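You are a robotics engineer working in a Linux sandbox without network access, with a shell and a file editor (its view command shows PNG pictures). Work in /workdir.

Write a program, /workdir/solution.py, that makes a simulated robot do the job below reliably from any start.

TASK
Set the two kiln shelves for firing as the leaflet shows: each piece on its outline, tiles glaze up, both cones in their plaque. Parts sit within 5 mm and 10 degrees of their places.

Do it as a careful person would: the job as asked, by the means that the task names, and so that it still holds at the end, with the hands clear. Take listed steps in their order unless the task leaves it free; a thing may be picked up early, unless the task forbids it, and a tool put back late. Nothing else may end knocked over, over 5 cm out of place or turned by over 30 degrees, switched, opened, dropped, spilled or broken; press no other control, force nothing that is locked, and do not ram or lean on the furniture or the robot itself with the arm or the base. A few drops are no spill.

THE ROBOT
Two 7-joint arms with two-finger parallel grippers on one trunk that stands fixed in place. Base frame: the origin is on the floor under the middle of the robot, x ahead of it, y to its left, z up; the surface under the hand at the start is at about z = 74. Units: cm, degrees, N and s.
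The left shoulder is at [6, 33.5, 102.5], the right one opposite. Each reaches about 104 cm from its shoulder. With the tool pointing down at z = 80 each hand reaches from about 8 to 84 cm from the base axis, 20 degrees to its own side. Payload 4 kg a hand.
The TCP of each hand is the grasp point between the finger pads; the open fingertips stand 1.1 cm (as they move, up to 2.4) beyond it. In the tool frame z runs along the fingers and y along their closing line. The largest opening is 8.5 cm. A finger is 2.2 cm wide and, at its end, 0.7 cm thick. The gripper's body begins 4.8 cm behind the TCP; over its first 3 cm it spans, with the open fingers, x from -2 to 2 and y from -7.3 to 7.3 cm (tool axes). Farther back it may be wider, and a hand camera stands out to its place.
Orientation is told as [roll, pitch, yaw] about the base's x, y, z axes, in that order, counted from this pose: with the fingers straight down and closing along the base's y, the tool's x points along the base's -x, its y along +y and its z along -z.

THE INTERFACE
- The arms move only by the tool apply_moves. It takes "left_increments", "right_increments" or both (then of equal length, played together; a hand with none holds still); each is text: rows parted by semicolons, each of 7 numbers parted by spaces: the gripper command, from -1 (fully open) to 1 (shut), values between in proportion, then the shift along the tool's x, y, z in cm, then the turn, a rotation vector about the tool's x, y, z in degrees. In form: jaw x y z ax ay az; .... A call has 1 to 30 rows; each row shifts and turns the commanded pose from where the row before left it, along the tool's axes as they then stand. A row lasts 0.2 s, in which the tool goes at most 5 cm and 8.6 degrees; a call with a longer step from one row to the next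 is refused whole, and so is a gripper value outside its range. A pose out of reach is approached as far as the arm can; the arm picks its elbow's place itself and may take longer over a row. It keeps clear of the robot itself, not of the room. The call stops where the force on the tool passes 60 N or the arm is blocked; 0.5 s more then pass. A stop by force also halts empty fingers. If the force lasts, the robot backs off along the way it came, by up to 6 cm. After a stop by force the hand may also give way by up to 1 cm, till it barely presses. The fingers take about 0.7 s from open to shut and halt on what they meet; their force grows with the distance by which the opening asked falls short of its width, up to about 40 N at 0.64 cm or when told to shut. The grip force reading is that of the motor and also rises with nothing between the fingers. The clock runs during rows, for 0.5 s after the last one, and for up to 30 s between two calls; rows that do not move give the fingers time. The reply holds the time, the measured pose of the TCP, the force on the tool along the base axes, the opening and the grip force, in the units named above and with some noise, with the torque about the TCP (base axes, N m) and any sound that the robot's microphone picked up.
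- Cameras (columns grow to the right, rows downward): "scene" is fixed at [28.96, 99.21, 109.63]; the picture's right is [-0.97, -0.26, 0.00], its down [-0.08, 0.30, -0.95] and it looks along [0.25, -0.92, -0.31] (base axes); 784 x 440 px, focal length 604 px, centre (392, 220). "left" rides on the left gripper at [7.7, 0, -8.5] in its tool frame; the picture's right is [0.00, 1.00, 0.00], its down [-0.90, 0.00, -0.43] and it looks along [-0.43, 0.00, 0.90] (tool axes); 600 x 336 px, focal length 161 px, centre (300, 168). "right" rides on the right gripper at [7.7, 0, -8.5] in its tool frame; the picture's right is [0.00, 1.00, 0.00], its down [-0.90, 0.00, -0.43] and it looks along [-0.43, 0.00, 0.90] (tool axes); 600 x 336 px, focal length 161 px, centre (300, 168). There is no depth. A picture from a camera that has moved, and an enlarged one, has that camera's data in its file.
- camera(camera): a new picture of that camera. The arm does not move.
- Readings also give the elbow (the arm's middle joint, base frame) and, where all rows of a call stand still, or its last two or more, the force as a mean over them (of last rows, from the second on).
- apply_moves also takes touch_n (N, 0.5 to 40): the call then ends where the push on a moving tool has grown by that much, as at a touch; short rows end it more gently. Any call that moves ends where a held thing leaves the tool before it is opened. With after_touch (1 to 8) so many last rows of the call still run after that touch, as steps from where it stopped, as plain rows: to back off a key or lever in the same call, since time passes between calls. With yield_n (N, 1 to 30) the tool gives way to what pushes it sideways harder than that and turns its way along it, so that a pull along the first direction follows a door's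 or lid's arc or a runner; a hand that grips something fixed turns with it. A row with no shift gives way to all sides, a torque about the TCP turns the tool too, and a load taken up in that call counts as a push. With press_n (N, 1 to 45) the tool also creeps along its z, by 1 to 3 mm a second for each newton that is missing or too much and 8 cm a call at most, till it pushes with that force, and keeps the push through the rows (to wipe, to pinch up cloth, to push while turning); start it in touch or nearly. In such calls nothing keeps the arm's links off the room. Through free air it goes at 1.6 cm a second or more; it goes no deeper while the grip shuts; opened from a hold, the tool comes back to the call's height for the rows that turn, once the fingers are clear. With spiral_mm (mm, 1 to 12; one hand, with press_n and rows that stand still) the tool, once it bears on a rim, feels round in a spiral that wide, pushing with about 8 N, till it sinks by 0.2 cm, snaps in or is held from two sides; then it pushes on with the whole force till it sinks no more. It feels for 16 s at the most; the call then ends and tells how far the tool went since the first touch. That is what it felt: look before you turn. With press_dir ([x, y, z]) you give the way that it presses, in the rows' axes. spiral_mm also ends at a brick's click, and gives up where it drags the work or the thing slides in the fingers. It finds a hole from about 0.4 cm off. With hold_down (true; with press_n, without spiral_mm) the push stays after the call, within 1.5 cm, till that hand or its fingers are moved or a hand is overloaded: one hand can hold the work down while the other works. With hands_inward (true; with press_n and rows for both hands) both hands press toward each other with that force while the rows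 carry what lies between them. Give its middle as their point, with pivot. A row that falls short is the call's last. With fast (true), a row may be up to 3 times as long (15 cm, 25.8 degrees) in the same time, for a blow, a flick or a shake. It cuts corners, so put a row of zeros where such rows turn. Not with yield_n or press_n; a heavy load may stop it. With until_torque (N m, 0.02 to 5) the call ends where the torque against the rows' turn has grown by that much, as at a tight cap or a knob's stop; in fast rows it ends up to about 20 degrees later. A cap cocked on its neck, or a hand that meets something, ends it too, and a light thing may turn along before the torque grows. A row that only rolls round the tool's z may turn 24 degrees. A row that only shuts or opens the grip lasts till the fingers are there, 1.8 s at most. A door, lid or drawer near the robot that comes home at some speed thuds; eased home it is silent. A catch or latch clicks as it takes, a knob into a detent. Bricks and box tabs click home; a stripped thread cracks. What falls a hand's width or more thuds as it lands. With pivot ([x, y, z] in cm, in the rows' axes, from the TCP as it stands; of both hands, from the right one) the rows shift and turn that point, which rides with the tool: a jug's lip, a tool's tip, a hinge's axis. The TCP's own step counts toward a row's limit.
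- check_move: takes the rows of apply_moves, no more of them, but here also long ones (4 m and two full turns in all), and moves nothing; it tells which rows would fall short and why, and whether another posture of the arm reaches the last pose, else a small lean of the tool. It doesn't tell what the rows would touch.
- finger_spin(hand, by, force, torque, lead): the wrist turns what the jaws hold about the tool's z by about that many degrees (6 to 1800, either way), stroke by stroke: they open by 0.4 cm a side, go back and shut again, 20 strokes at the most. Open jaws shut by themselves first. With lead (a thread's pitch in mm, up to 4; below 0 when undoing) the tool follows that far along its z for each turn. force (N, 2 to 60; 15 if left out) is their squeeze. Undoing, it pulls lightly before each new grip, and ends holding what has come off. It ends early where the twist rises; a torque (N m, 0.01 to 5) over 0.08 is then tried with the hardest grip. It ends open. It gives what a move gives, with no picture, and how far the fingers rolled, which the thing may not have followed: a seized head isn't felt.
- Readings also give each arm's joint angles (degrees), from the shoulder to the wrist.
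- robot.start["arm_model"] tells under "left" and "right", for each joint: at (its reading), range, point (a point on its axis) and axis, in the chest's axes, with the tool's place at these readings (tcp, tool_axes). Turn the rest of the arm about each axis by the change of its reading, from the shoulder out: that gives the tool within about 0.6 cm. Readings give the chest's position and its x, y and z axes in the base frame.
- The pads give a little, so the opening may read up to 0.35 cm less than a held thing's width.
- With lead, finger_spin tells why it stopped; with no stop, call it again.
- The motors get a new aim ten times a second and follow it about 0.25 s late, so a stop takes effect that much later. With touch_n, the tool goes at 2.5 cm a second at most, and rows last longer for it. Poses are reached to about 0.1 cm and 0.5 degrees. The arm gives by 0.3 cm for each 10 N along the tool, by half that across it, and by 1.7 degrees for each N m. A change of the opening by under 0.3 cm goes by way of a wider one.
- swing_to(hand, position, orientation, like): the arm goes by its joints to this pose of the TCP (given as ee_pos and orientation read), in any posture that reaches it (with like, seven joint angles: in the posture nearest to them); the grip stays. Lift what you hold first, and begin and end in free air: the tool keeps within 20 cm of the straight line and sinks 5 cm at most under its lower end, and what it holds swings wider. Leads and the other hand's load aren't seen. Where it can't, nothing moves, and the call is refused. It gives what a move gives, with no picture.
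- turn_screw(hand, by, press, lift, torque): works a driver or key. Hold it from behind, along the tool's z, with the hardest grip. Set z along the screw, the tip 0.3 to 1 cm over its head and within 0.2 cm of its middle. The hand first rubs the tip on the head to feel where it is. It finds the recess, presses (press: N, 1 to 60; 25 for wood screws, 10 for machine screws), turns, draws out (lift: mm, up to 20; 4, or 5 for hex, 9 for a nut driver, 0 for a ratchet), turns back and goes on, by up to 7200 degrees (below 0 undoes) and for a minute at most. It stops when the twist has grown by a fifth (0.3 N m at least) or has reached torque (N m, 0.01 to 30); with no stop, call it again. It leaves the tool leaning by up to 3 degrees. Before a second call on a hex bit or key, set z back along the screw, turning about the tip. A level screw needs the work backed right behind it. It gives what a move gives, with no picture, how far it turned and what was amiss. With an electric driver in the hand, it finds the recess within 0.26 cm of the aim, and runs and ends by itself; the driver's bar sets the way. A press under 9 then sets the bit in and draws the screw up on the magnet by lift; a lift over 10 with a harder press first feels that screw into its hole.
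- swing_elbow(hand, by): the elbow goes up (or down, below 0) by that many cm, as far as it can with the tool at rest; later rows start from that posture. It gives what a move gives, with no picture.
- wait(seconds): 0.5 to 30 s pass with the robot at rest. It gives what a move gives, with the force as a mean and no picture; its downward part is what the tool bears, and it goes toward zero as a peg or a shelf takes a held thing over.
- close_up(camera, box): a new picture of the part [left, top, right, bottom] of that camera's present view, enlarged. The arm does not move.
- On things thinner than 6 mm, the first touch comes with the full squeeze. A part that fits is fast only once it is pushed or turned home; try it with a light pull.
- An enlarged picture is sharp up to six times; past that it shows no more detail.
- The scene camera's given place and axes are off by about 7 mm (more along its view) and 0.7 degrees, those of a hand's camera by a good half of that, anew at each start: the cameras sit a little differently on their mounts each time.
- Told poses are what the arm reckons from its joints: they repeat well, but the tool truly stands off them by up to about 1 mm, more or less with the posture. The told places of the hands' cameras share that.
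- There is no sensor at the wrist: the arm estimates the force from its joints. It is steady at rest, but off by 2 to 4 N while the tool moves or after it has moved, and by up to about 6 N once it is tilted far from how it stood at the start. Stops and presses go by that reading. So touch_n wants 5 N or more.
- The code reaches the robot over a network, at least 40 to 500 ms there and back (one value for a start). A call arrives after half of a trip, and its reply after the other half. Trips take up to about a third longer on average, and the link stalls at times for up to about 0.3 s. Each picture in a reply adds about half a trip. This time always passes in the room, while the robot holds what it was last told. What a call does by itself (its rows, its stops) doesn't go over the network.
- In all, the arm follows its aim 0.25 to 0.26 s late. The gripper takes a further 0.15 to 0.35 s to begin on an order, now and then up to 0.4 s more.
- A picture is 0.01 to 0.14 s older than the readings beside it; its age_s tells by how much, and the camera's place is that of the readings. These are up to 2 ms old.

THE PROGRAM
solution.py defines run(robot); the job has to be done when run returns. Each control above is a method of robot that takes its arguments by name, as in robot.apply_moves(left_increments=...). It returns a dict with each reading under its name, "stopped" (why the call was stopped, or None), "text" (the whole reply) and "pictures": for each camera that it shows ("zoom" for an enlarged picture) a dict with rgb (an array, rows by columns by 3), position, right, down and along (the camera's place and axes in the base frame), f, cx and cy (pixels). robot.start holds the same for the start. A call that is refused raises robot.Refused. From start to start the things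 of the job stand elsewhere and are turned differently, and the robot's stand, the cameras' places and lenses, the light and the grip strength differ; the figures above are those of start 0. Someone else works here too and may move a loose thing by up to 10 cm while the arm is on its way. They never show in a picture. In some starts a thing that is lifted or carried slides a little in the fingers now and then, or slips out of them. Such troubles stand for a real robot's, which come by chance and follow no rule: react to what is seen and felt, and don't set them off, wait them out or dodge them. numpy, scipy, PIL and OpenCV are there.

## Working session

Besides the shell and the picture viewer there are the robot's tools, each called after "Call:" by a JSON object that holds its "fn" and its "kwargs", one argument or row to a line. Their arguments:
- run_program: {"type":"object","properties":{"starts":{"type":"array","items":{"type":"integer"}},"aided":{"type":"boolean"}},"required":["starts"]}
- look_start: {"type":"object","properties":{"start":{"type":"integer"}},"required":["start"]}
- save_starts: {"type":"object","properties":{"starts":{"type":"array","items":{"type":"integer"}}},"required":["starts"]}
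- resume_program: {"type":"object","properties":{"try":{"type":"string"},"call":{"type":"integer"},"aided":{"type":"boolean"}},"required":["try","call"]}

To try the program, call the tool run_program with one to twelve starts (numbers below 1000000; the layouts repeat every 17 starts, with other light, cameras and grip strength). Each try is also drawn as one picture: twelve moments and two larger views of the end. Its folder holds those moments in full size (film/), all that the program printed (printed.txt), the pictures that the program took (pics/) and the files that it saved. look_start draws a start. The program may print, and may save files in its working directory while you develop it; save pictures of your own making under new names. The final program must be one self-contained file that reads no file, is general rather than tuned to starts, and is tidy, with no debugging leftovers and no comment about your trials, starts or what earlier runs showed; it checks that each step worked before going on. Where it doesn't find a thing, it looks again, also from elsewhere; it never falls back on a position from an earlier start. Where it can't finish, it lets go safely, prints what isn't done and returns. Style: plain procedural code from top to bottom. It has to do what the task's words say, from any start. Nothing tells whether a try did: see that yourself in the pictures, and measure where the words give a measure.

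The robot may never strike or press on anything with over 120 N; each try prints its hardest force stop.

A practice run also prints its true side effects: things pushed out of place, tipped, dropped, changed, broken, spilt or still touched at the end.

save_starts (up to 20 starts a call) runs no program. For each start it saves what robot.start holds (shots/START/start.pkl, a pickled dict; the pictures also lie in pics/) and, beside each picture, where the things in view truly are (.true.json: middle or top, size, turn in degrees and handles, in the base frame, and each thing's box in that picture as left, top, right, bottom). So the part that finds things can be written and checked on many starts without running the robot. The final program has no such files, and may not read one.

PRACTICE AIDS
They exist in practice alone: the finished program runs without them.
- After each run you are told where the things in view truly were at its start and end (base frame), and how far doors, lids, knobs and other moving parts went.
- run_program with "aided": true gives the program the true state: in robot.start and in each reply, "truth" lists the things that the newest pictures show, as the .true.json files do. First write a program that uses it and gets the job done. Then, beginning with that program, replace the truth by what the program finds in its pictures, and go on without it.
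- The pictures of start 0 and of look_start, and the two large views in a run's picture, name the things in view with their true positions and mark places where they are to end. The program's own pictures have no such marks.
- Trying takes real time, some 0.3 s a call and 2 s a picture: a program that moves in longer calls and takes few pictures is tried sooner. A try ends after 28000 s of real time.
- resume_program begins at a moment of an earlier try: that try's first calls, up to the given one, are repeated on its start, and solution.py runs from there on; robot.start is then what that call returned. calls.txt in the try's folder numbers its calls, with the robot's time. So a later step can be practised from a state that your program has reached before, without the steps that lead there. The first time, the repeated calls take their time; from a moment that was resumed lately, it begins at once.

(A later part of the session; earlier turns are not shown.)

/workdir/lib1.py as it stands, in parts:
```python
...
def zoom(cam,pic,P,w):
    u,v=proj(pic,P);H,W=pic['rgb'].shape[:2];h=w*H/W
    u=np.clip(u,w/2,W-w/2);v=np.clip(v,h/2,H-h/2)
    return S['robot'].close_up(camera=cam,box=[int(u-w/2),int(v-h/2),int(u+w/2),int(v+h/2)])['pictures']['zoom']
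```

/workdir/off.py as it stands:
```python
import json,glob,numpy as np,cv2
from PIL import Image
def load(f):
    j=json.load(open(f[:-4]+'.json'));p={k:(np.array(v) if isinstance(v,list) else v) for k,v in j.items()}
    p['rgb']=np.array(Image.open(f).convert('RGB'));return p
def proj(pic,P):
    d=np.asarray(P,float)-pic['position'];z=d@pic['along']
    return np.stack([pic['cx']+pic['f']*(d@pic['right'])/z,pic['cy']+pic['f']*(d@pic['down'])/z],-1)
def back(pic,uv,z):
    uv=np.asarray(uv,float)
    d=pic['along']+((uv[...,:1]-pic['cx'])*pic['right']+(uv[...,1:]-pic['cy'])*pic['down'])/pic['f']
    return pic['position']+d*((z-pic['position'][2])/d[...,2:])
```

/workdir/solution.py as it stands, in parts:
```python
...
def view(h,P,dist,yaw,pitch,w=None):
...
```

View /workdir/my/m.png

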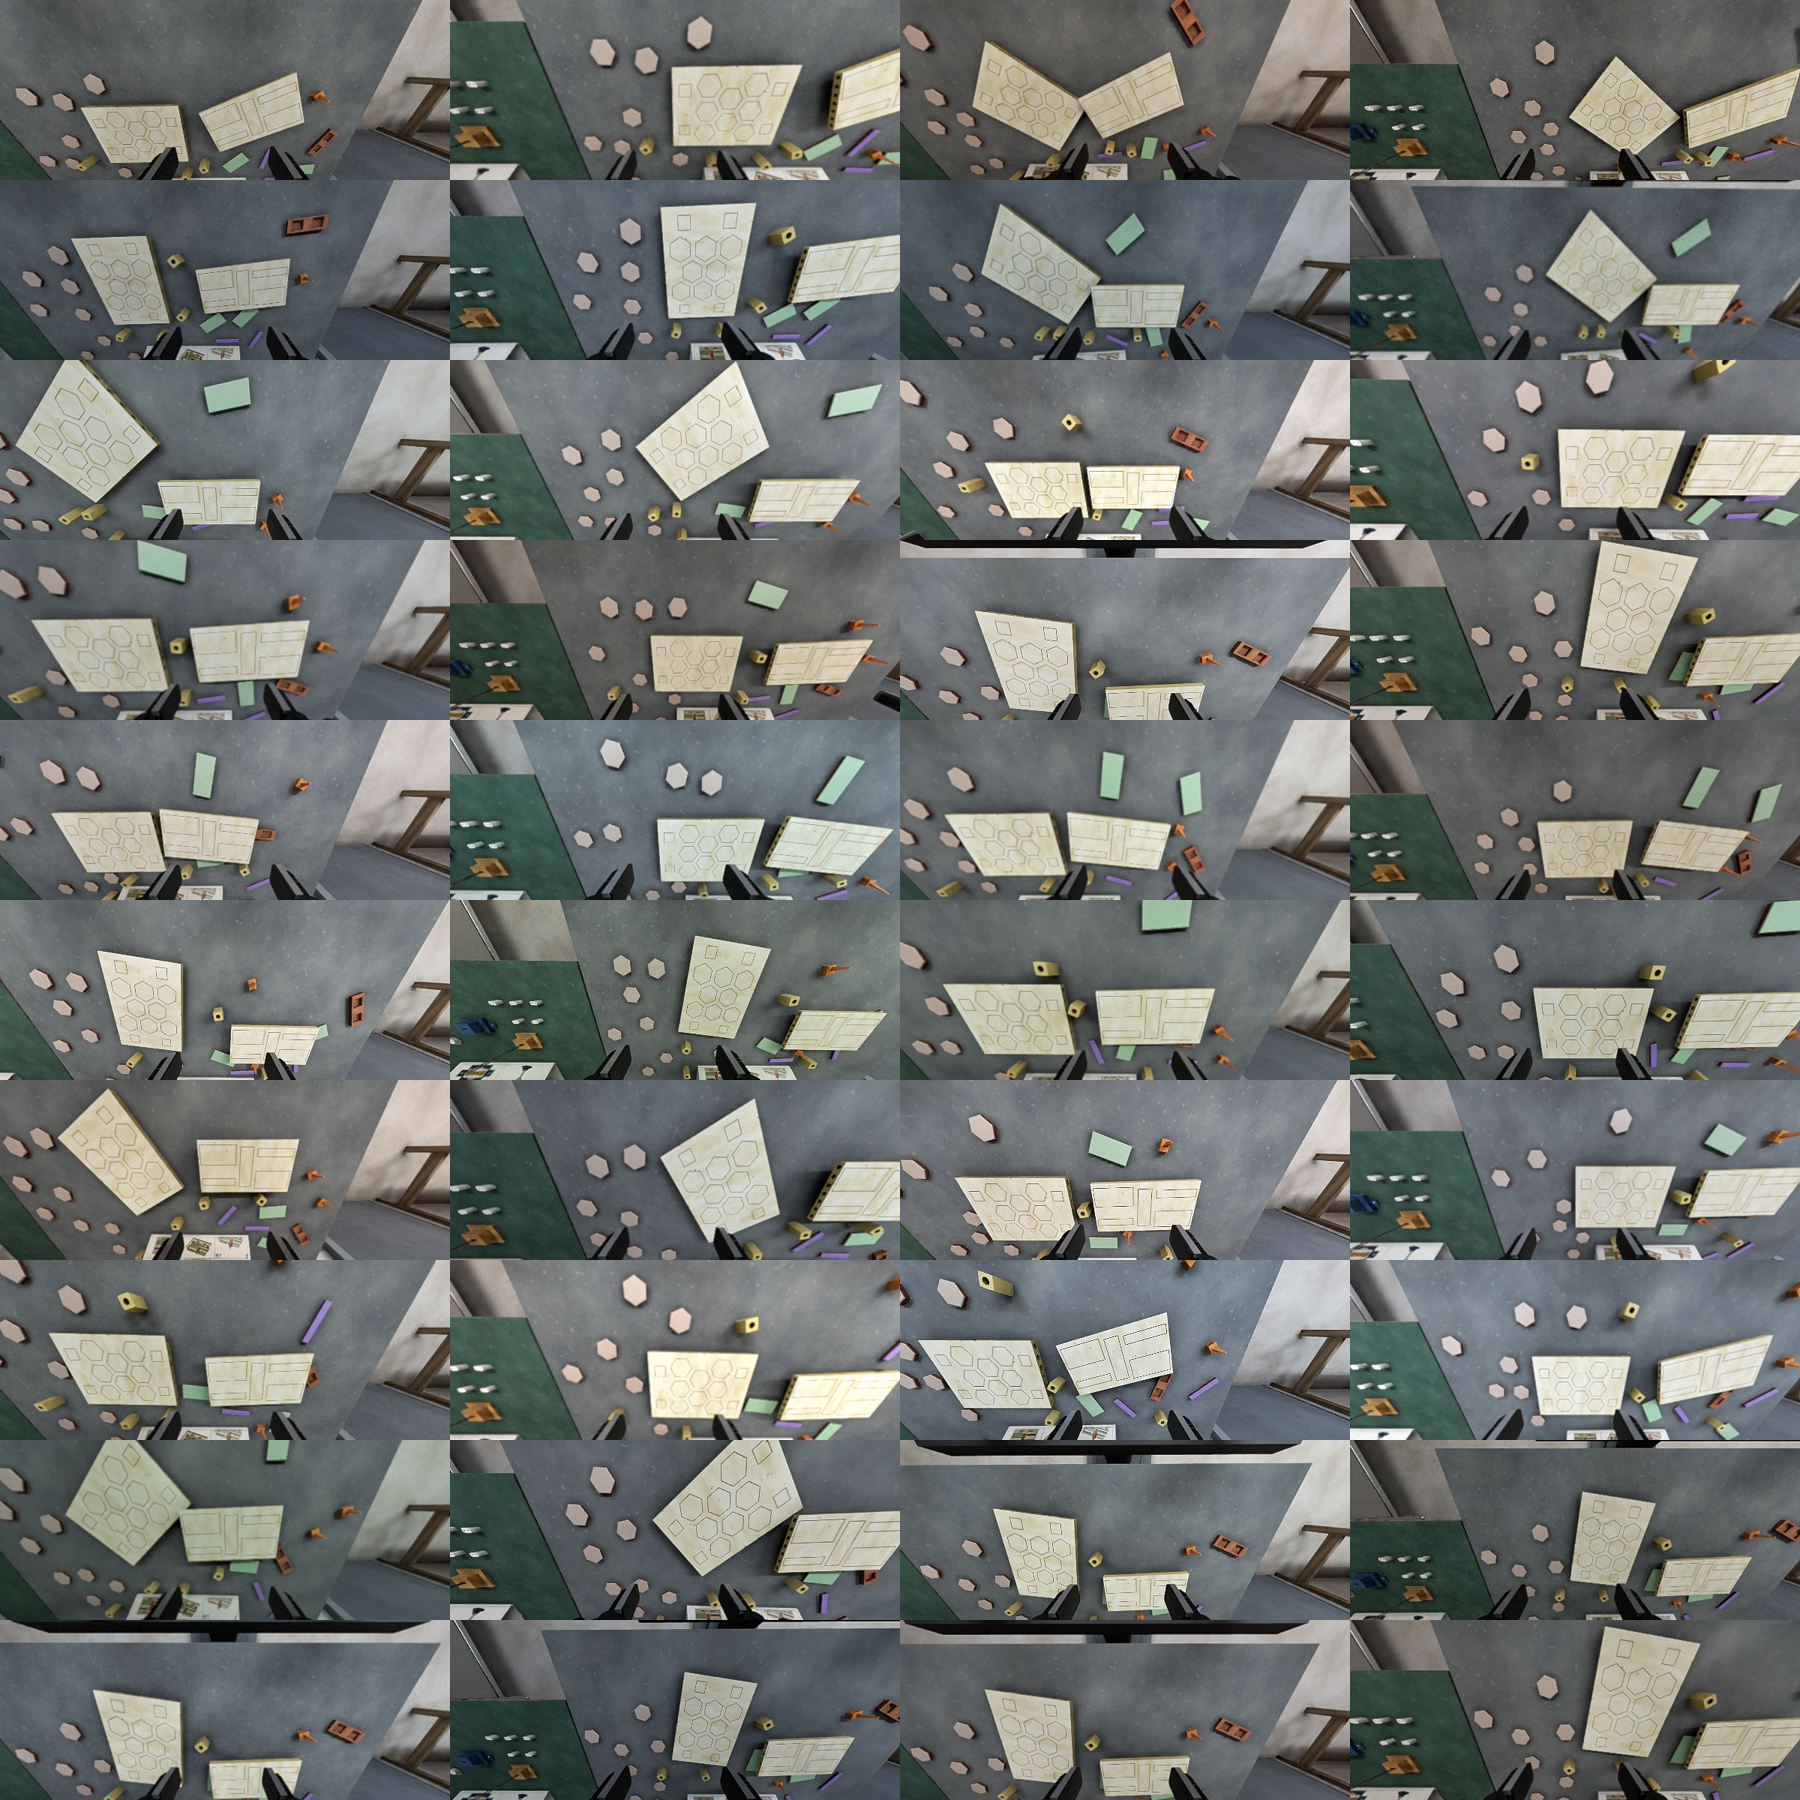

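```bash
cd /workdir; df -h . | tail -1; cat > p1_geom.py <<'E'
import cv2
import numpy as np
from scipy.spatial import ConvexHull
from scipy.spatial.transform import Rotation

# ---------------------------------------------------------------- poses (4 x 4 matrices; cm and degrees)

UP = np.array([0.0, 0.0, 1.0])
inv = np.linalg.inv
norm = np.linalg.norm


def pose(x=0.0, y=0.0, z=0.0, yaw=0.0, pitch=0.0, roll=0.0):
    T = np.eye(4)
    T[:3, :3] = Rotation.from_euler("xyz", [roll, pitch, yaw], degrees=True).as_matrix()
    T[:3, 3] = x, y, z
    return T


def twist(v):
    """The pose of a shift and a rotation vector."""
    T = np.eye(4)
    T[:3, :3] = Rotation.from_rotvec(v[3:], degrees=True).as_matrix()
    T[:3, 3] = v[:3]
    return T


def untwist(T):
    return np.r_[T[:3, 3], Rotation.from_matrix(T[:3, :3]).as_rotvec(degrees=True)]


def moved(T, shift):
    T = T.copy()
    T[:3, 3] += shift
    return T


def carry(T, points):
    return np.asarray(points) @ T[:3, :3].T + T[:3, 3]


def yaw_of(T):
    return np.degrees(np.arctan2(T[1, 0], T[0, 0]))


def tilt_of(T):
    return np.degrees(np.arccos(np.clip(T[2, 2], -1, 1)))


def wrap(angle, period=360.0):
    return (angle + period / 2) % period - period / 2


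def heading(angle):
    return np.array([np.cos(np.radians(angle)), np.sin(np.radians(angle)), 0.0])


def tool_pose(place, facing, pitch=0.0, roll=0.0):
    """Fingers down, the camera on the side `facing`; pitch swings the fingertips toward that side."""
    return pose(*place, facing, -pitch, roll + 180)


# ---------------------------------------------------------------- shapes: convex solids, and edges to look for

def rect(length, width, z, x=0.0, y=0.0):
    return np.array([[x + a * length / 2, y + b * width / 2, z] for a, b in ((1, 1), (-1, 1), (-1, -1), (1, -1))])


def polygon(sides, radius, z, x=0.0, y=0.0):
    a = np.arange(sides) * 2 * np.pi / sides
    return np.c_[x + radius * np.cos(a), y + radius * np.sin(a), np.full(sides, z)]


def ring(corners):
    return list(zip(corners, np.roll(corners, -1, axis=0)))


def prism(foot, top):
    return ring(foot) + ring(top) + list(zip(foot, top))


def solid(*corners):
    corners = np.vstack(corners)
    return {"corners": corners, "planes": np.unique(ConvexHull(corners).equations.round(6), axis=0)}


def placed(T, solids):
    return [{"corners": carry(T, s["corners"]), "planes": s["planes"] @ inv(T)} for s in solids]


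def dots(segments, spacing):
    """Points along the segments, with the segments' directions."""
    points, ways = [], []
    for a, b in segments:
        n = max(1, round(norm(b - a) / spacing) - 1)
        points += [a + (b - a) * (k + 1) / (n + 1) for k in range(n)]
        ways += [(b - a) / norm(b - a)] * n
    return np.array(points).reshape(-1, 3), np.array(ways).reshape(-1, 3)


def shape(solids, edges, spacing, lines=(), **facts):
    points, ways = dots(list(edges) + list(lines), spacing)
    drawn = np.arange(len(points)) >= len(dots(edges, spacing)[0])
    return {"solids": solids, "points": points, "ways": ways, "drawn": drawn, **facts}

E
cat > p2_see.py <<'E'

def project(view, points):
    local = carry(inv(eye(view)), points)
    return view["centre"] + view["f"] * local[..., :2] / np.maximum(local[..., 2:], 0.1)


def eye(view):
    return view["told"] @ MOUNT[view["hand"]]


def cast(view, pixels, z):
    """Where the rays through these pixels meet the level z."""
    E = eye(view)
    flat = (np.asarray(pixels, float) - view["centre"]) / view["f"]
    rays = flat @ E[:3, :2].T + E[:3, 2]
    return E[:3, 3] + rays * (z - E[2, 3]) / np.minimum(rays[..., 2:], -0.02)


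def sample(image, pixels):
    flat = pixels.reshape(-1, pixels.shape[-2], 2).astype(np.float32)
    values = cv2.remap(image, flat, None, cv2.INTER_LINEAR, borderMode=cv2.BORDER_REPLICATE)
    return values.reshape(pixels.shape[:-1] + image.shape[2:])


def hidden(origin, points, solids, grow):
    """Which points lie behind the solids, grown by that much, as seen from the origin."""
    covered = np.zeros(len(points), bool)
    for s in solids:
        start = s["planes"][:, :3] @ origin + s["planes"][:, 3] - grow
        rate = (points - origin) @ s["planes"][:, :3].T
        t = -start / np.where(np.abs(rate) < 1e-9, 1e-9, rate)
        enter = np.where(rate < 0, t, 0).max(axis=1)
        leave = np.where(rate >= 0, t, 1).min(axis=1)
        covered |= np.maximum(enter, 0) < np.minimum(leave, 1)
    return covered


def in_sight(view, points, screens=()):
    uv = project(view, points)
    inside = np.all((uv > 4) & (uv < np.array(view["image"].shape[1::-1]) - 5), axis=1)
    return inside & ~hidden(eye(view)[:3, 3], points, [*view["gripper"], *screens], 0.08)


def contour(view, form, T, screens):
    """The visible edge points of a shape: indices, pixels, unit normals and cm per pixel."""
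    points = carry(T, form["points"])
    seen = in_sight(view, points, screens) & ~hidden(eye(view)[:3, 3], points, placed(T, form["solids"]), -0.02)
    index = np.flatnonzero(seen)
    points = points[index]
    uv = project(view, points)
    way = project(view, points + 0.01 * form["ways"][index] @ T[:3, :3].T) - uv
    normal = way[:, ::-1] * [1, -1] / np.maximum(norm(way, axis=1, keepdims=True), 1e-9)
    return index, uv, normal, carry(inv(eye(view)), points)[:, 2] / view["f"]


def find_edges(view, form, T, reach, screens=()):
    """For each visible edge point, the strongest edge or drawn line within `reach` cm across it."""
    index, uv, normal, scale = contour(view, form, T, screens)
    if len(index) < 3:
        return None
    span = np.maximum(reach / scale, 1.5)
    steps = np.arange(-np.ceil(span.max()) - 2, np.ceil(span.max()) + 2.1, 0.5)
    profile = sample(view["image"], uv[:, None] + normal[:, None] * steps[:, None])
    step = norm(profile[:, 4:-2] - profile[:, 2:-4], axis=2)
    line = (profile[:, 6:] + profile[:, :-6] - 2 * profile[:, 3:-3]).mean(axis=2)
    response = np.where(form["drawn"][index, None], line, step)
    offsets = steps[3:-3]
    inner = response[:, 1:-1]
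    peaks = (inner >= response[:, :-2]) & (inner > response[:, 2:]) & (np.abs(offsets[1:-1]) <= span[:, None])
    merit = peaks * np.sqrt(np.maximum(inner, 0)) * np.exp(-(offsets[1:-1] / span[:, None]) ** 2)
    rows, best = np.arange(len(index)), merit.argmax(axis=1) + 1
    a, b, c = (response[rows, best + k] for k in (-1, 0, 1))
    offset = offsets[best] + 0.25 * np.clip((a - c) / np.minimum(a - 2 * b + c, -1e-6), -1, 1)
    weight = (merit.max(axis=1) > 0) * np.clip((b - 2) / 10, 0, 1)
    return {"view": view, "points": form["points"][index], "pixels": uv + normal * offset[:, None],
            "normal": normal * scale[:, None], "weight": weight}


def misses(edges, T):
    return ((project(edges["view"], carry(T, edges["points"])) - edges["pixels"]) * edges["normal"]).sum(axis=1)


def solve(residuals, weight, x, spread, noise):
    """Robust least squares, each unknown drawn toward zero according to its spread."""
    free = np.flatnonzero(spread)
    for _ in range(3):
        r = residuals(x)
        J = np.array([(residuals(x + 0.01 * np.eye(len(x))[k]) - r) / 0.01 for k in free]).T
        w = weight / (1 + (r / noise) ** 2) / 0.1 ** 2
        prior = 1 / np.asarray(spread, float)[free] ** 2
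        x[free] -= np.linalg.solve(J.T @ (J * w[:, None]) + np.diag(prior), J.T @ (w * r) + prior * x[free])
    return x


def refine(views, form, T, spread, screens=(), reaches=(0.35, 0.2, 0.12, 0.1)):
    """Fit a pose to the edges. Returns it with the share and the number of edge points that agree."""
    x = np.zeros(6)
    for reach in reaches:
        found = [e for e in (find_edges(v, form, T @ twist(x), reach, screens) for v in views) if e]
        if not found:
            return T, 0.0, 0
        weight = np.concatenate([e["weight"] for e in found])
        residuals = lambda y: np.concatenate([misses(e, T @ twist(y)) for e in found])
        x = solve(residuals, weight, x, spread, reach / 2)
    allowed = np.maximum(0.06, 0.7 * np.concatenate([norm(e["normal"], axis=1) for e in found]))
    agree = (np.abs(residuals(x)) < allowed) & (weight > 0.25)
    return T @ twist(x), agree.mean(), int(agree.sum())
E
cat > geo.py <<'E'
exec(open('p1_geom.py').read());exec(open('p2_see.py').read())
from off import load
import glob
from PIL import Image
MOUNT={'left':np.eye(4),'right':np.eye(4)}
CAM=pose(7.7,0,-8.4,0,-25.5,0)@pose(yaw=90)
def gripper(gap):
    g=gap/2;tip=np.sqrt(5.75**2-(g-0.57)**2)-3.3
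    def bar(x,*yz): return solid([[s*x,y,z] for y,z in yz for s in (1,-1)])
    side=[bar(1.1,(g,tip),(g+0.75,tip),(g,tip-3.8),(g+0.75,tip-3.8)),
          bar(0.9,(g+.3,tip-1.4),(g+1.4,tip-1.9),(g+3.1,tip-4.9),(g+3.1,tip-5.6),(g+.3,tip-5)),
          bar(1.95,(g+0.15,tip-4.2),(g+0.8,tip-3.8),(g+1.4,tip-4.5),(2.2,-8),(0.7,-7.4)),
          bar(1.4,(g+2,tip-5),(g+3.1,tip-5),(6.9,-8.5),(6.2,-9.4),(3,-9))]
    return side+placed(pose(yaw=180),side)+[solid(rect(6,6,-6.3),polygon(10,4.5,-12))]
def mk(f,h,gap=8.5):
    p=load(f);T=np.eye(4);T[:3]=np.c_[p['right'],p['down'],p['along'],p['position']]
    u,_,vt=np.linalg.svd(T[:3,:3]);T[:3,:3]=u@vt
    return dict(rgb=p['rgb'],image=cv2.GaussianBlur(p['rgb'].astype(np.float32),(0,0),0.9),told=T,hand=h,f=p['f'],centre=np.array([p['cx'],p['cy']])-PIX,gripper=placed(T@inv(CAM),gripper(gap)))
PIX=0.5
def draw(v,items,scale=2,grip=False):
    im=cv2.resize(v['rgb'],None,fx=scale,fy=scale,interpolation=cv2.INTER_CUBIC)
    for form,T in items:
        _,uv,_,_=contour(v,form,T,())
        for p in uv: cv2.circle(im,tuple((((p+.5)*scale-.5)*16).astype(int)),14,(255,0,0),-1,cv2.LINE_AA,4)
    if grip:
        for s in v['gripper']:
            c=s['corners'];c=c[carry(inv(eye(v)),c)[:,2]>0.2]
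            if len(c)>2: cv2.polylines(im,[cv2.convexHull(np.clip(project(v,c)*scale,-3000,3000).astype(np.int32))],True,(0,255,0),1)
    return im
def bottom(a=5.78,b=6.67,c=11.77,d=5.57,R=3.02,s=2.92):
    L=[]
    for x,y in [(0,b/2),(0,-b/2)]+[(i*a,j*b) for i in (1,-1) for j in (-1,0,1)]: L+=ring(polygon(6,R,2.2,x,y))
    for i in (1,-1):
        for j in (1,-1): L+=ring(rect(s,s,2.2,i*c,j*d))
    return shape([solid(rect(30,22,0),rect(30,22,2.2))],ring(rect(30,22,2.2)),0.7,L)
def upper(a=8.27,b=3.58,c=4.17,l=10.28,w=5.2,w2=2.03,pl=11.25,pw=3.52):
    L=ring(rect(pw,pl,1.5))
    for i in (1,-1): L+=ring(rect(l,w,1.5,i*a,-i*b))+ring(rect(l,w2,1.5,i*a,i*c))
    return shape([solid(rect(28,15,0),rect(28,15,1.5))],ring(rect(28,15,1.5)),0.7,L)
def calib(views,form,T,hand):
    x=np.zeros(10)
    for reach in (1.0,0.6,.3,.2,.12,.1):
        def at(y):
            MOUNT[hand]=twist(y[:6]);return T@twist(np.r_[y[6:9],0,0,y[9]])
        found=[find_edges(v,form,at(x),reach) for v in views]
        w=np.concatenate([e['weight'] for e in found])
        def res(y):
            P=at(y);return np.concatenate([misses(e,P) for e in found])
        x=solve(res,w,x,[.5,.5,.5,.6,.6,.6,5,5,1,5],reach/2)
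    r=res(x);print(hand,x.round(3),'rms',np.sqrt(np.mean(r[w>.5]**2)).round(3),[np.std(misses(e,at(x))[e['weight']>.5]).round(3) for e in found],at(x)[:3,3].round(2),yaw_of(at(x)).round(2))
    return at(x)
fs=sorted(glob.glob('runs/009_start0/pics/*zoom.png'))
V=[mk(f,'right' if i<9 else 'left') for i,f in enumerate(fs)]
TB=calib(V[:5],bottom(),pose(58,-14.5,74,-89),'right')
TU=calib(V[9:14],upper(),pose(49.9,23,77.5,-67),'left')
if __name__=='__main__':
    print(CAM.round(2))
    for v in V[:5]: T,q,n=refine([v],bottom(),TB,[1,1,1,3,3,3]);print(untwist(inv(TB)@T).round(2),round(q,2),n)
    for v in V[9:14]: T,q,n=refine([v],upper(),TU,[1,1,1,3,3,3]);print(untwist(inv(TU)@T).round(2),round(q,2),n)
    full=mk(sorted(glob.glob('runs/009_start0/pics/*right.png'))[1],'right')
    Image.fromarray(np.vstack([draw(V[3],[(bottom(),TB)]),draw(full,[(bottom(),TB),(upper(),TU)],grip=True)])).save('my/m.png')
E
time python3 geo.py
```

```text
/dev/vda        252G  1.6G   80G   2% /
right [-0.302 -0.075 -0.268  0.154 -0.141  0.094  0.02  -0.067 -0.073 -0.485] rms 0.045 [np.float64(0.033), np.float64(0.031), np.float64(0.032), np.float64(0.037), np.float64(0.033)] [ 57.93 -14.52  73.93] -89.48
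left [ 0.275  0.31   0.021  0.119 -0.198 -0.153  0.026  0.007 -0.116 -0.461] rms 0.052 [np.float64(0.037), np.float64(0.038), np.float64(0.034), np.float64(0.039), np.float64(0.041)] [49.92 22.98 77.38] -67.46
[[ 0.   -0.9  -0.43  7.7 ]
 [ 1.    0.    0.    0.  ]
 [ 0.   -0.43  0.9  -8.4 ]
 [ 0.    0.    0.    1.  ]]
[-0.   -0.    0.    0.11 -0.    0.  ] 0.88 284
[-0.01  0.    0.01 -0.03  0.04  0.01] 0.88 244
[-0.   -0.01  0.01  0.03 -0.06  0.02] 0.91 250
[-0.01  0.02 -0.02 -0.12 -0.05  0.01] 0.81 227
[ 0.03 -0.   -0.01  0.12 -0.06 -0.  ] 0.86 229
[ 0.01 -0.   -0.    0.21  0.03 -0.01] 0.65 188
[ 0.04 -0.01  0.03  0.55  0.13  0.02] 0.62 153
[-0.02 -0.    0.03  0.27 -0.06  0.02] 0.63 159
[-0.01  0.   -0.03 -0.4   0.03  0.03] 0.65 174
[ 0.    0.01 -0.04  0.06  0.14  0.06] 0.67 169
real	0m1.478s
user	0m1.463s
sys	0m0.128s
```

View /workdir/my/m.png

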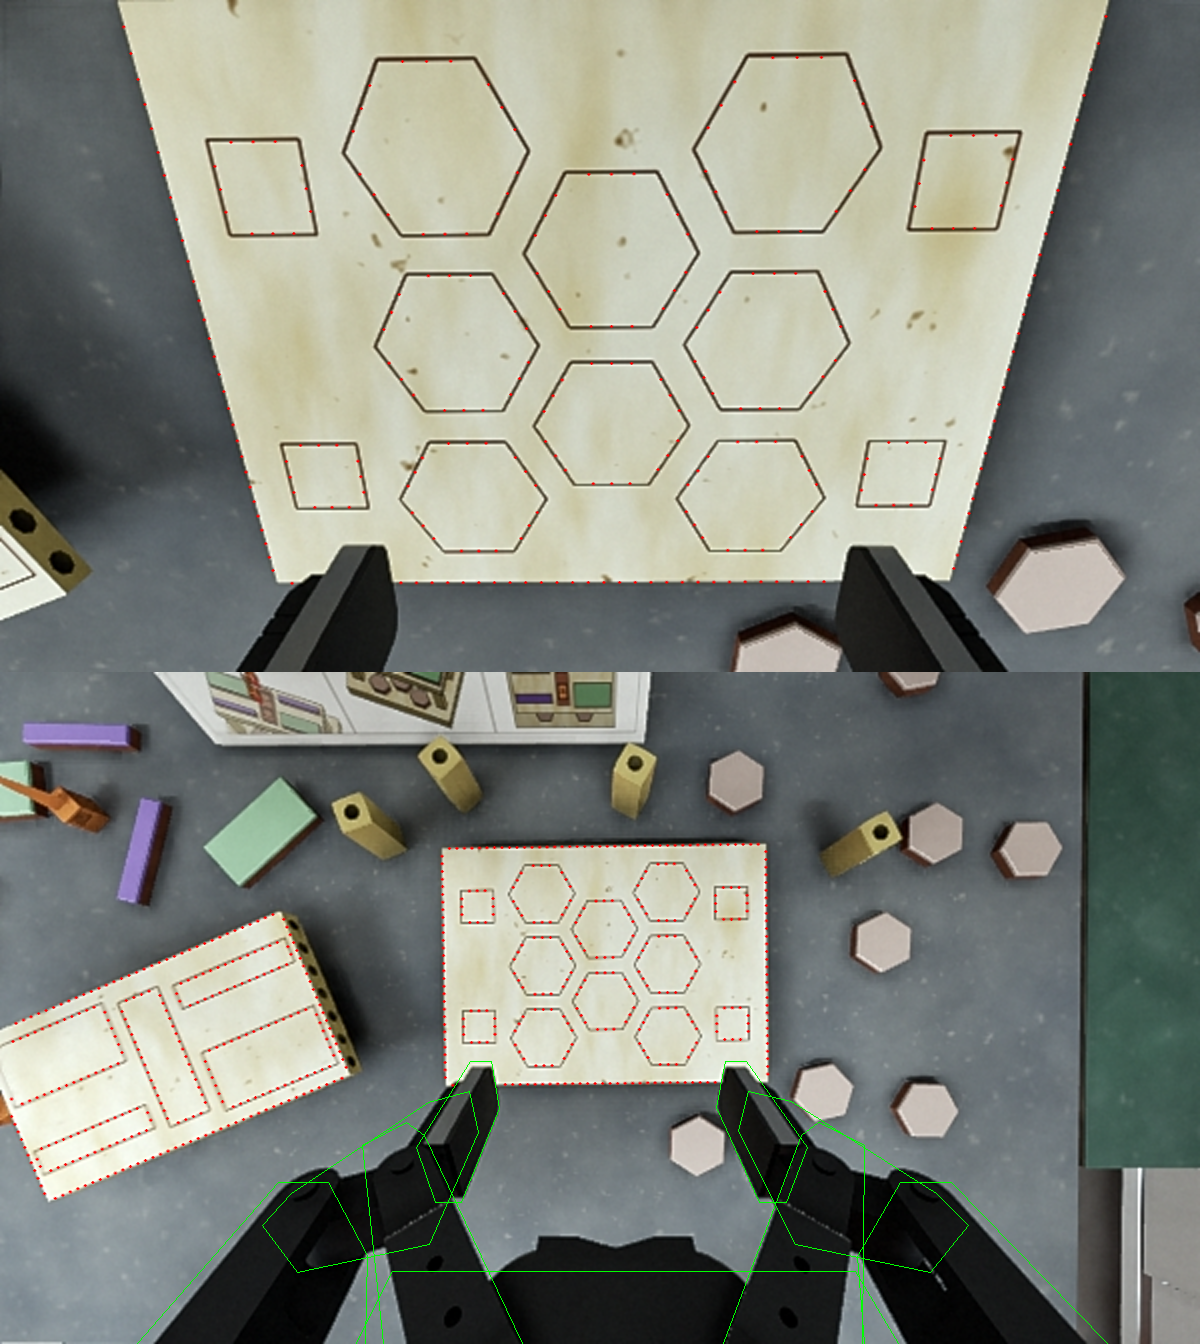

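```bash
cd /workdir; cat > geo2.py <<'E'
import geo
from geo import *
def dots8(segments,spacing):
    P=[a+(b-a)*(k+1)/9 for a,b in segments for k in range(8)];W=[(b-a)/norm(b-a) for a,b in segments for k in range(8)]
    return np.array(P).reshape(-1,3),np.array(W).reshape(-1,3)
geo.dots=dots8
def pfit(views,fn,p0,T,sp=None,reaches=(.4,.3,.2,.12,.1,.08),zs=0.001):
    p0=np.array(p0,float);x=np.zeros(4+len(p0))
    at=lambda y:(fn(*(p0+y[4:])),T@twist(np.r_[y[:3],0,0,y[3]]))
    for reach in reaches:
        f,P=at(x);found=[];idx=[]
        for v in views:
            e=find_edges(v,f,P,reach)
            if e: found.append(e);idx.append(contour(v,f,P,())[0])
        w=np.concatenate([e['weight'] for e in found])
        def res(y):
            f,P=at(y);return np.concatenate([misses({**e,'points':f['points'][i]},P) for e,i in zip(found,idx)])
        x=solve(res,w,x,[2,2,zs,10]+list(sp or [.3]*len(p0)),reach/2)
    f,P=at(x);r=res(x);print(fn.__name__,(p0+x[4:]).round(3),P[:3,3].round(2),yaw_of(P).round(1),'med',np.median(abs(r[w>.5])).round(3))
    return f,P
def hexa(R=2.94,z=.85): a,b=polygon(6,R,0),polygon(6,R,z);return shape([solid(a,b)],prism(a,b),.3)
def box(l,w,z): a,b=rect(l,w,0),rect(l,w,z);return shape([solid(a,b)],prism(a,b),.3)
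def prop(s,z,r): a,b=rect(s,s,0),rect(s,s,z);return shape([solid(a,b)],prism(a,b)+ring(polygon(12,r,z)),.3)
if __name__=='__main__':
    pfit(V[:5],bottom,[5.78,6.67,11.77,5.57,3.02,2.92],TB,zs=1)
    pfit(V[9:14],upper,[8.27,3.58,4.17,10.28,5.2,2.03,11.25,3.52],TU,zs=1)
    a=pfit(V[5:7],hexa,[2.94,.85],pose(45.8,-35.8,74,-137))
    b=pfit(V[7:9],prop,[2.8,5.08,.68],pose(68.7,-37.6,74,119))
    c=pfit(V[22:24]+V[10:12],box,[10.16,5.08,.85],pose(71.1,18.9,74,-48))
    d=pfit(V[22:24]+V[10:12],box,[10.16,1.9,.85],pose(69.4,30.8,74,166))
    ims=[]
    for i in (14,15,16,17): ims.append(cv2.resize(V[i]['rgb'][40:240,200:400],None,fx=4,fy=4,interpolation=cv2.INTER_CUBIC))
    Image.fromarray(np.vstack([np.hstack(ims[:2]),np.hstack(ims[2:])])).save('my/m.png')
E
python3 geo2.py
```

```text
right [-0.302 -0.075 -0.268  0.154 -0.141  0.094  0.02  -0.067 -0.073 -0.485] rms 0.045 [np.float64(0.033), np.float64(0.031), np.float64(0.032), np.float64(0.037), np.float64(0.033)] [ 57.93 -14.52  73.93] -89.48
left [ 0.275  0.31   0.021  0.119 -0.198 -0.153  0.026  0.007 -0.116 -0.461] rms 0.052 [np.float64(0.037), np.float64(0.038), np.float64(0.034), np.float64(0.039), np.float64(0.041)] [49.92 22.98 77.38] -67.46
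bottom [ 5.786  6.684 11.77   5.586  3.077  3.042] [ 57.93 -14.52  73.92] -89.5 med 0.007
upper [ 8.278  3.591  4.19  10.42   5.335  2.143 11.419  3.643] [49.92 22.97 77.35] -67.5 med 0.005
hexa [2.9   0.874] [ 45.73 -35.76  74.  ] -137.3 med 0.014
prop [2.692 5.044 0.692] [ 68.62 -37.52  74.  ] 118.8 med 0.008
box [10.18   5.063  0.767] [71.08 18.91 74.  ] -48.0 med 0.04
box [10.139  1.839  0.729] [69.38 30.76 74.  ] 165.9 med 0.03
```

View /workdir/my/m.png

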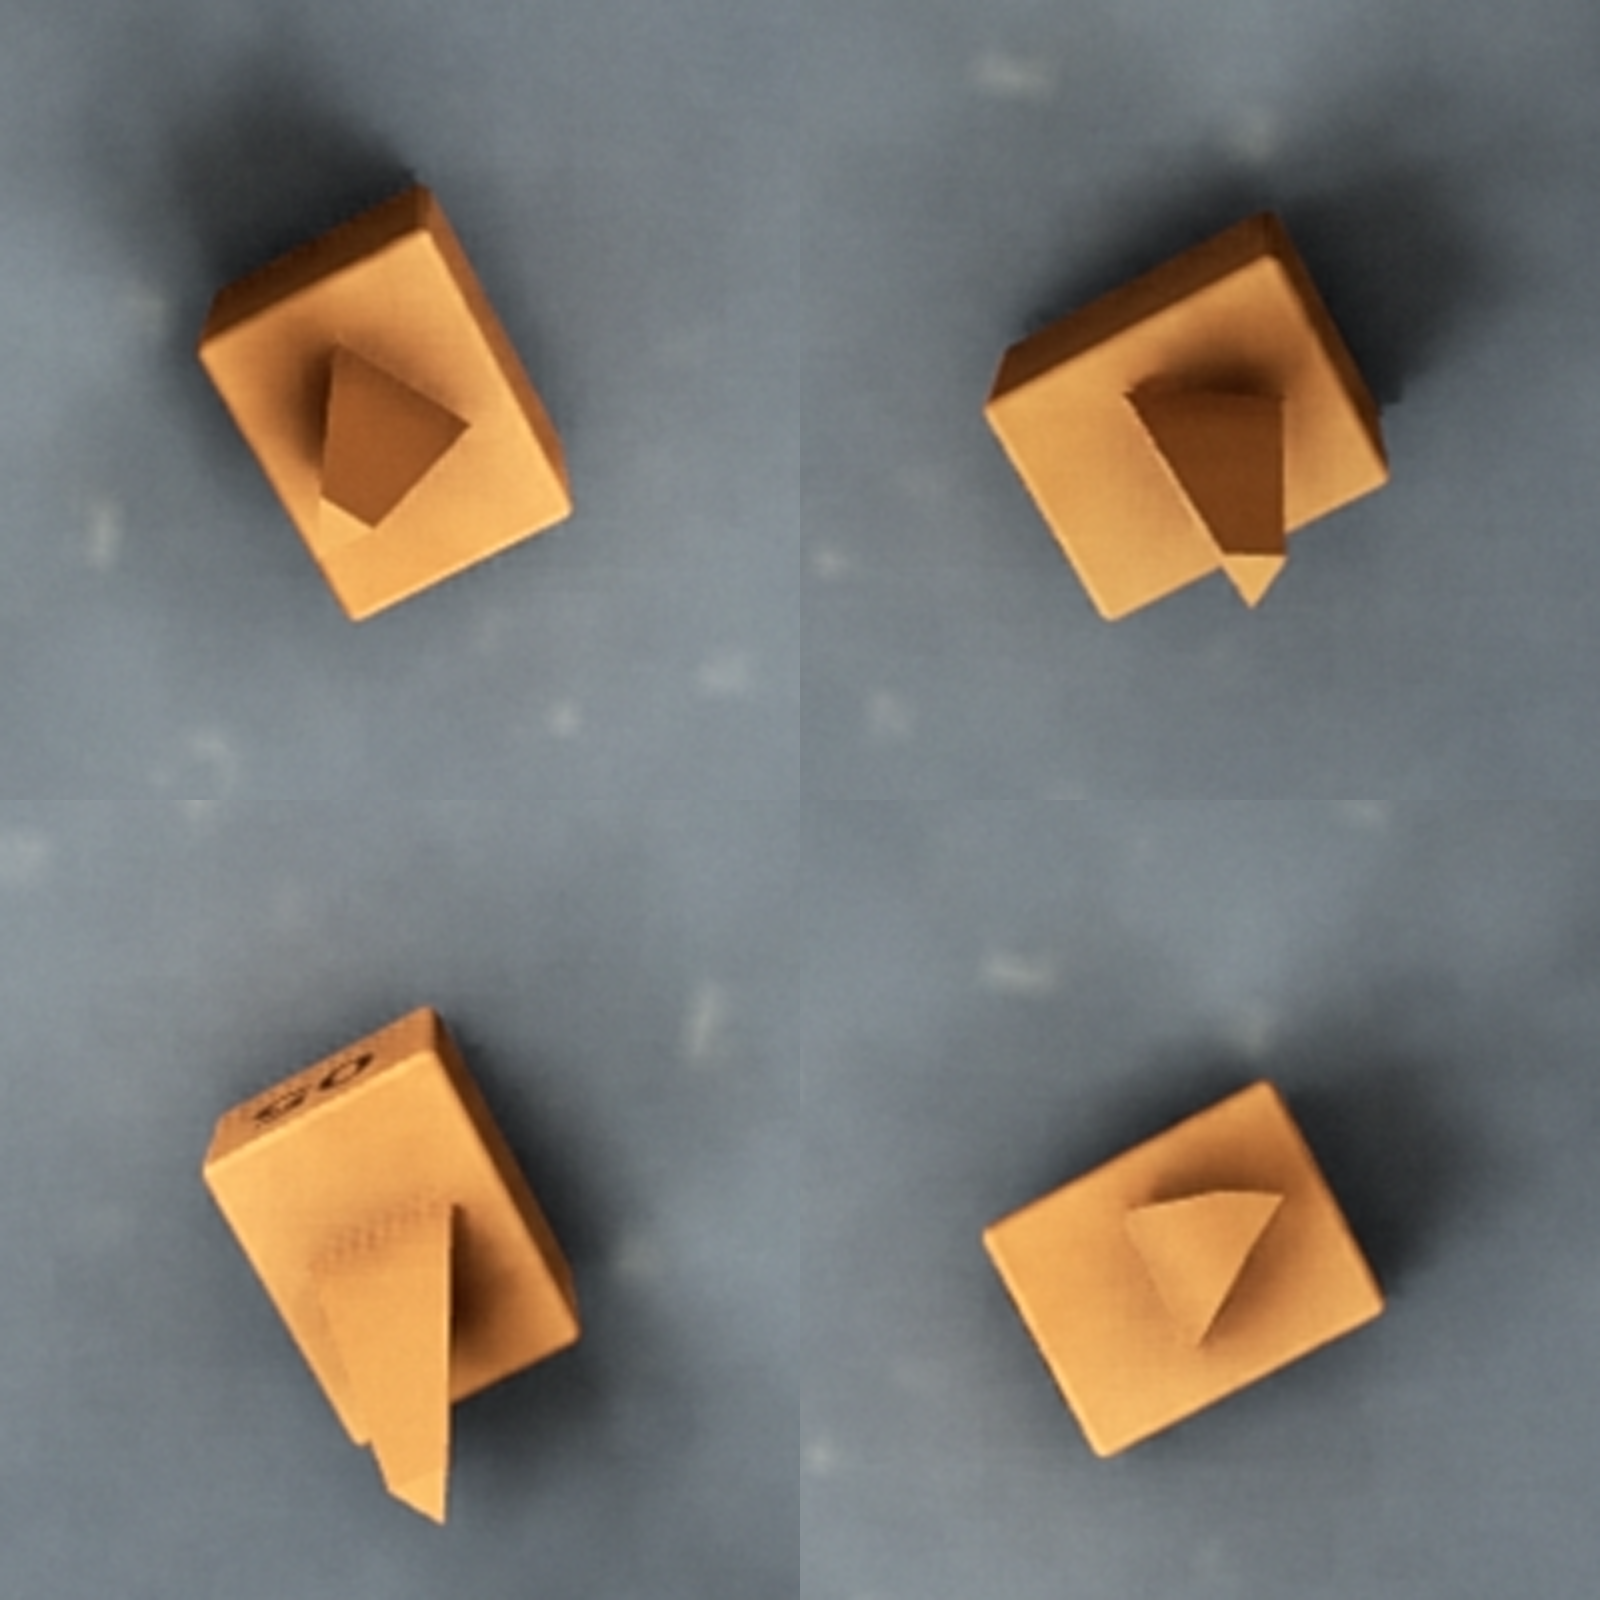

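```bash
cd /workdir; cat > geo3.py <<'E'
from geo2 import *
def cone(l,w,h,x0,r0,x1,r1,z1):
    a,b=rect(l,w,0),rect(l,w,h);c,d=polygon(3,r0,h,x0),polygon(3,r1,z1,x1)
    return shape([solid(a,b),solid(c,d)],prism(a,b)+prism(c,d)[3:],.3)
def plaque(l,w,h,l2,w2,px,pl,pw,cl,cw,cz,fz):
    a,b=rect(l,w,0),rect(l2,w2,h);E=prism(a,b)
    for s in (1,-1): E+=ring(rect(cl,cw,h,s*px))
    f=shape([solid(a,b)],E,.3);return f
best=None
for yaw in (-142,-52,38,128):
    f=cone(2.6,2.1,1.9,0,.75,.6,.22,6.2)
    print(yaw,refine(V[14:18],f,pose(44.3,43.3,73.9,yaw),[1,1,0,0,0,10])[1:])
c=pfit(V[14:18]+V[9:10]+V[12:13],cone,[2.6,2.1,1.9,0,.75,.6,.22,6.2],pose(44.3,43.3,73.9,128),sp=[.3]*7+[.05])
print(cast(V[21],[[447,58],[507,108],[345,308],[287,262]],75.2),cast(V[19],[[458,56],[516,108],[342,292],[288,252]],75.2))
p=pfit(V[18:22],plaque,[11.1,3.4,1.3,11.0,3.3,2.7,2.7,2.2,3.2,2.7,1,.4],pose(63,55.3,73.9,127),reaches=(.8,.6,.4,.3,.2,.12,.1,.08))
ims=[draw(V[i],[c],4)[160:960,800:1600] for i in (15,16)]
Image.fromarray(np.vstack([np.hstack(ims),draw(V[21],[p],4)[100:1300,700:2300]])).save('my/m.png')
E
python3 geo3.py | tail -n +3
```

```text
-142 (np.float64(0.31746031746031744), 140)
-52 (np.float64(0.7551963048498845), 327)
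38 (np.float64(0.3333333333333333), 143)
128 (np.float64(0.5219399538106235), 226)
cone [2.793 2.065 1.835 0.199 0.795 0.651 0.356 6.202] [44.39 43.3  73.9 ] 128.5 med 0.029
[[67.21266827 49.57709785 75.2       ]
 [65.68189385 46.69320792 75.2       ]
 [56.06913461 51.76297405 75.2       ]
 [57.65783244 54.62663692 75.2       ]] [[67.30700387 49.54101328 75.2       ]
 [65.80037792 46.6341971  75.2       ]
 [56.04046768 51.78935813 75.2       ]
 [57.74415935 54.68879379 75.2       ]]
plaque [11.008  3.105  1.437 11.157  3.225  2.725  2.7    2.2    3.104  3.138
  1.     0.4  ] [62.41 54.69 73.9 ] 139.5 med 0.024
```

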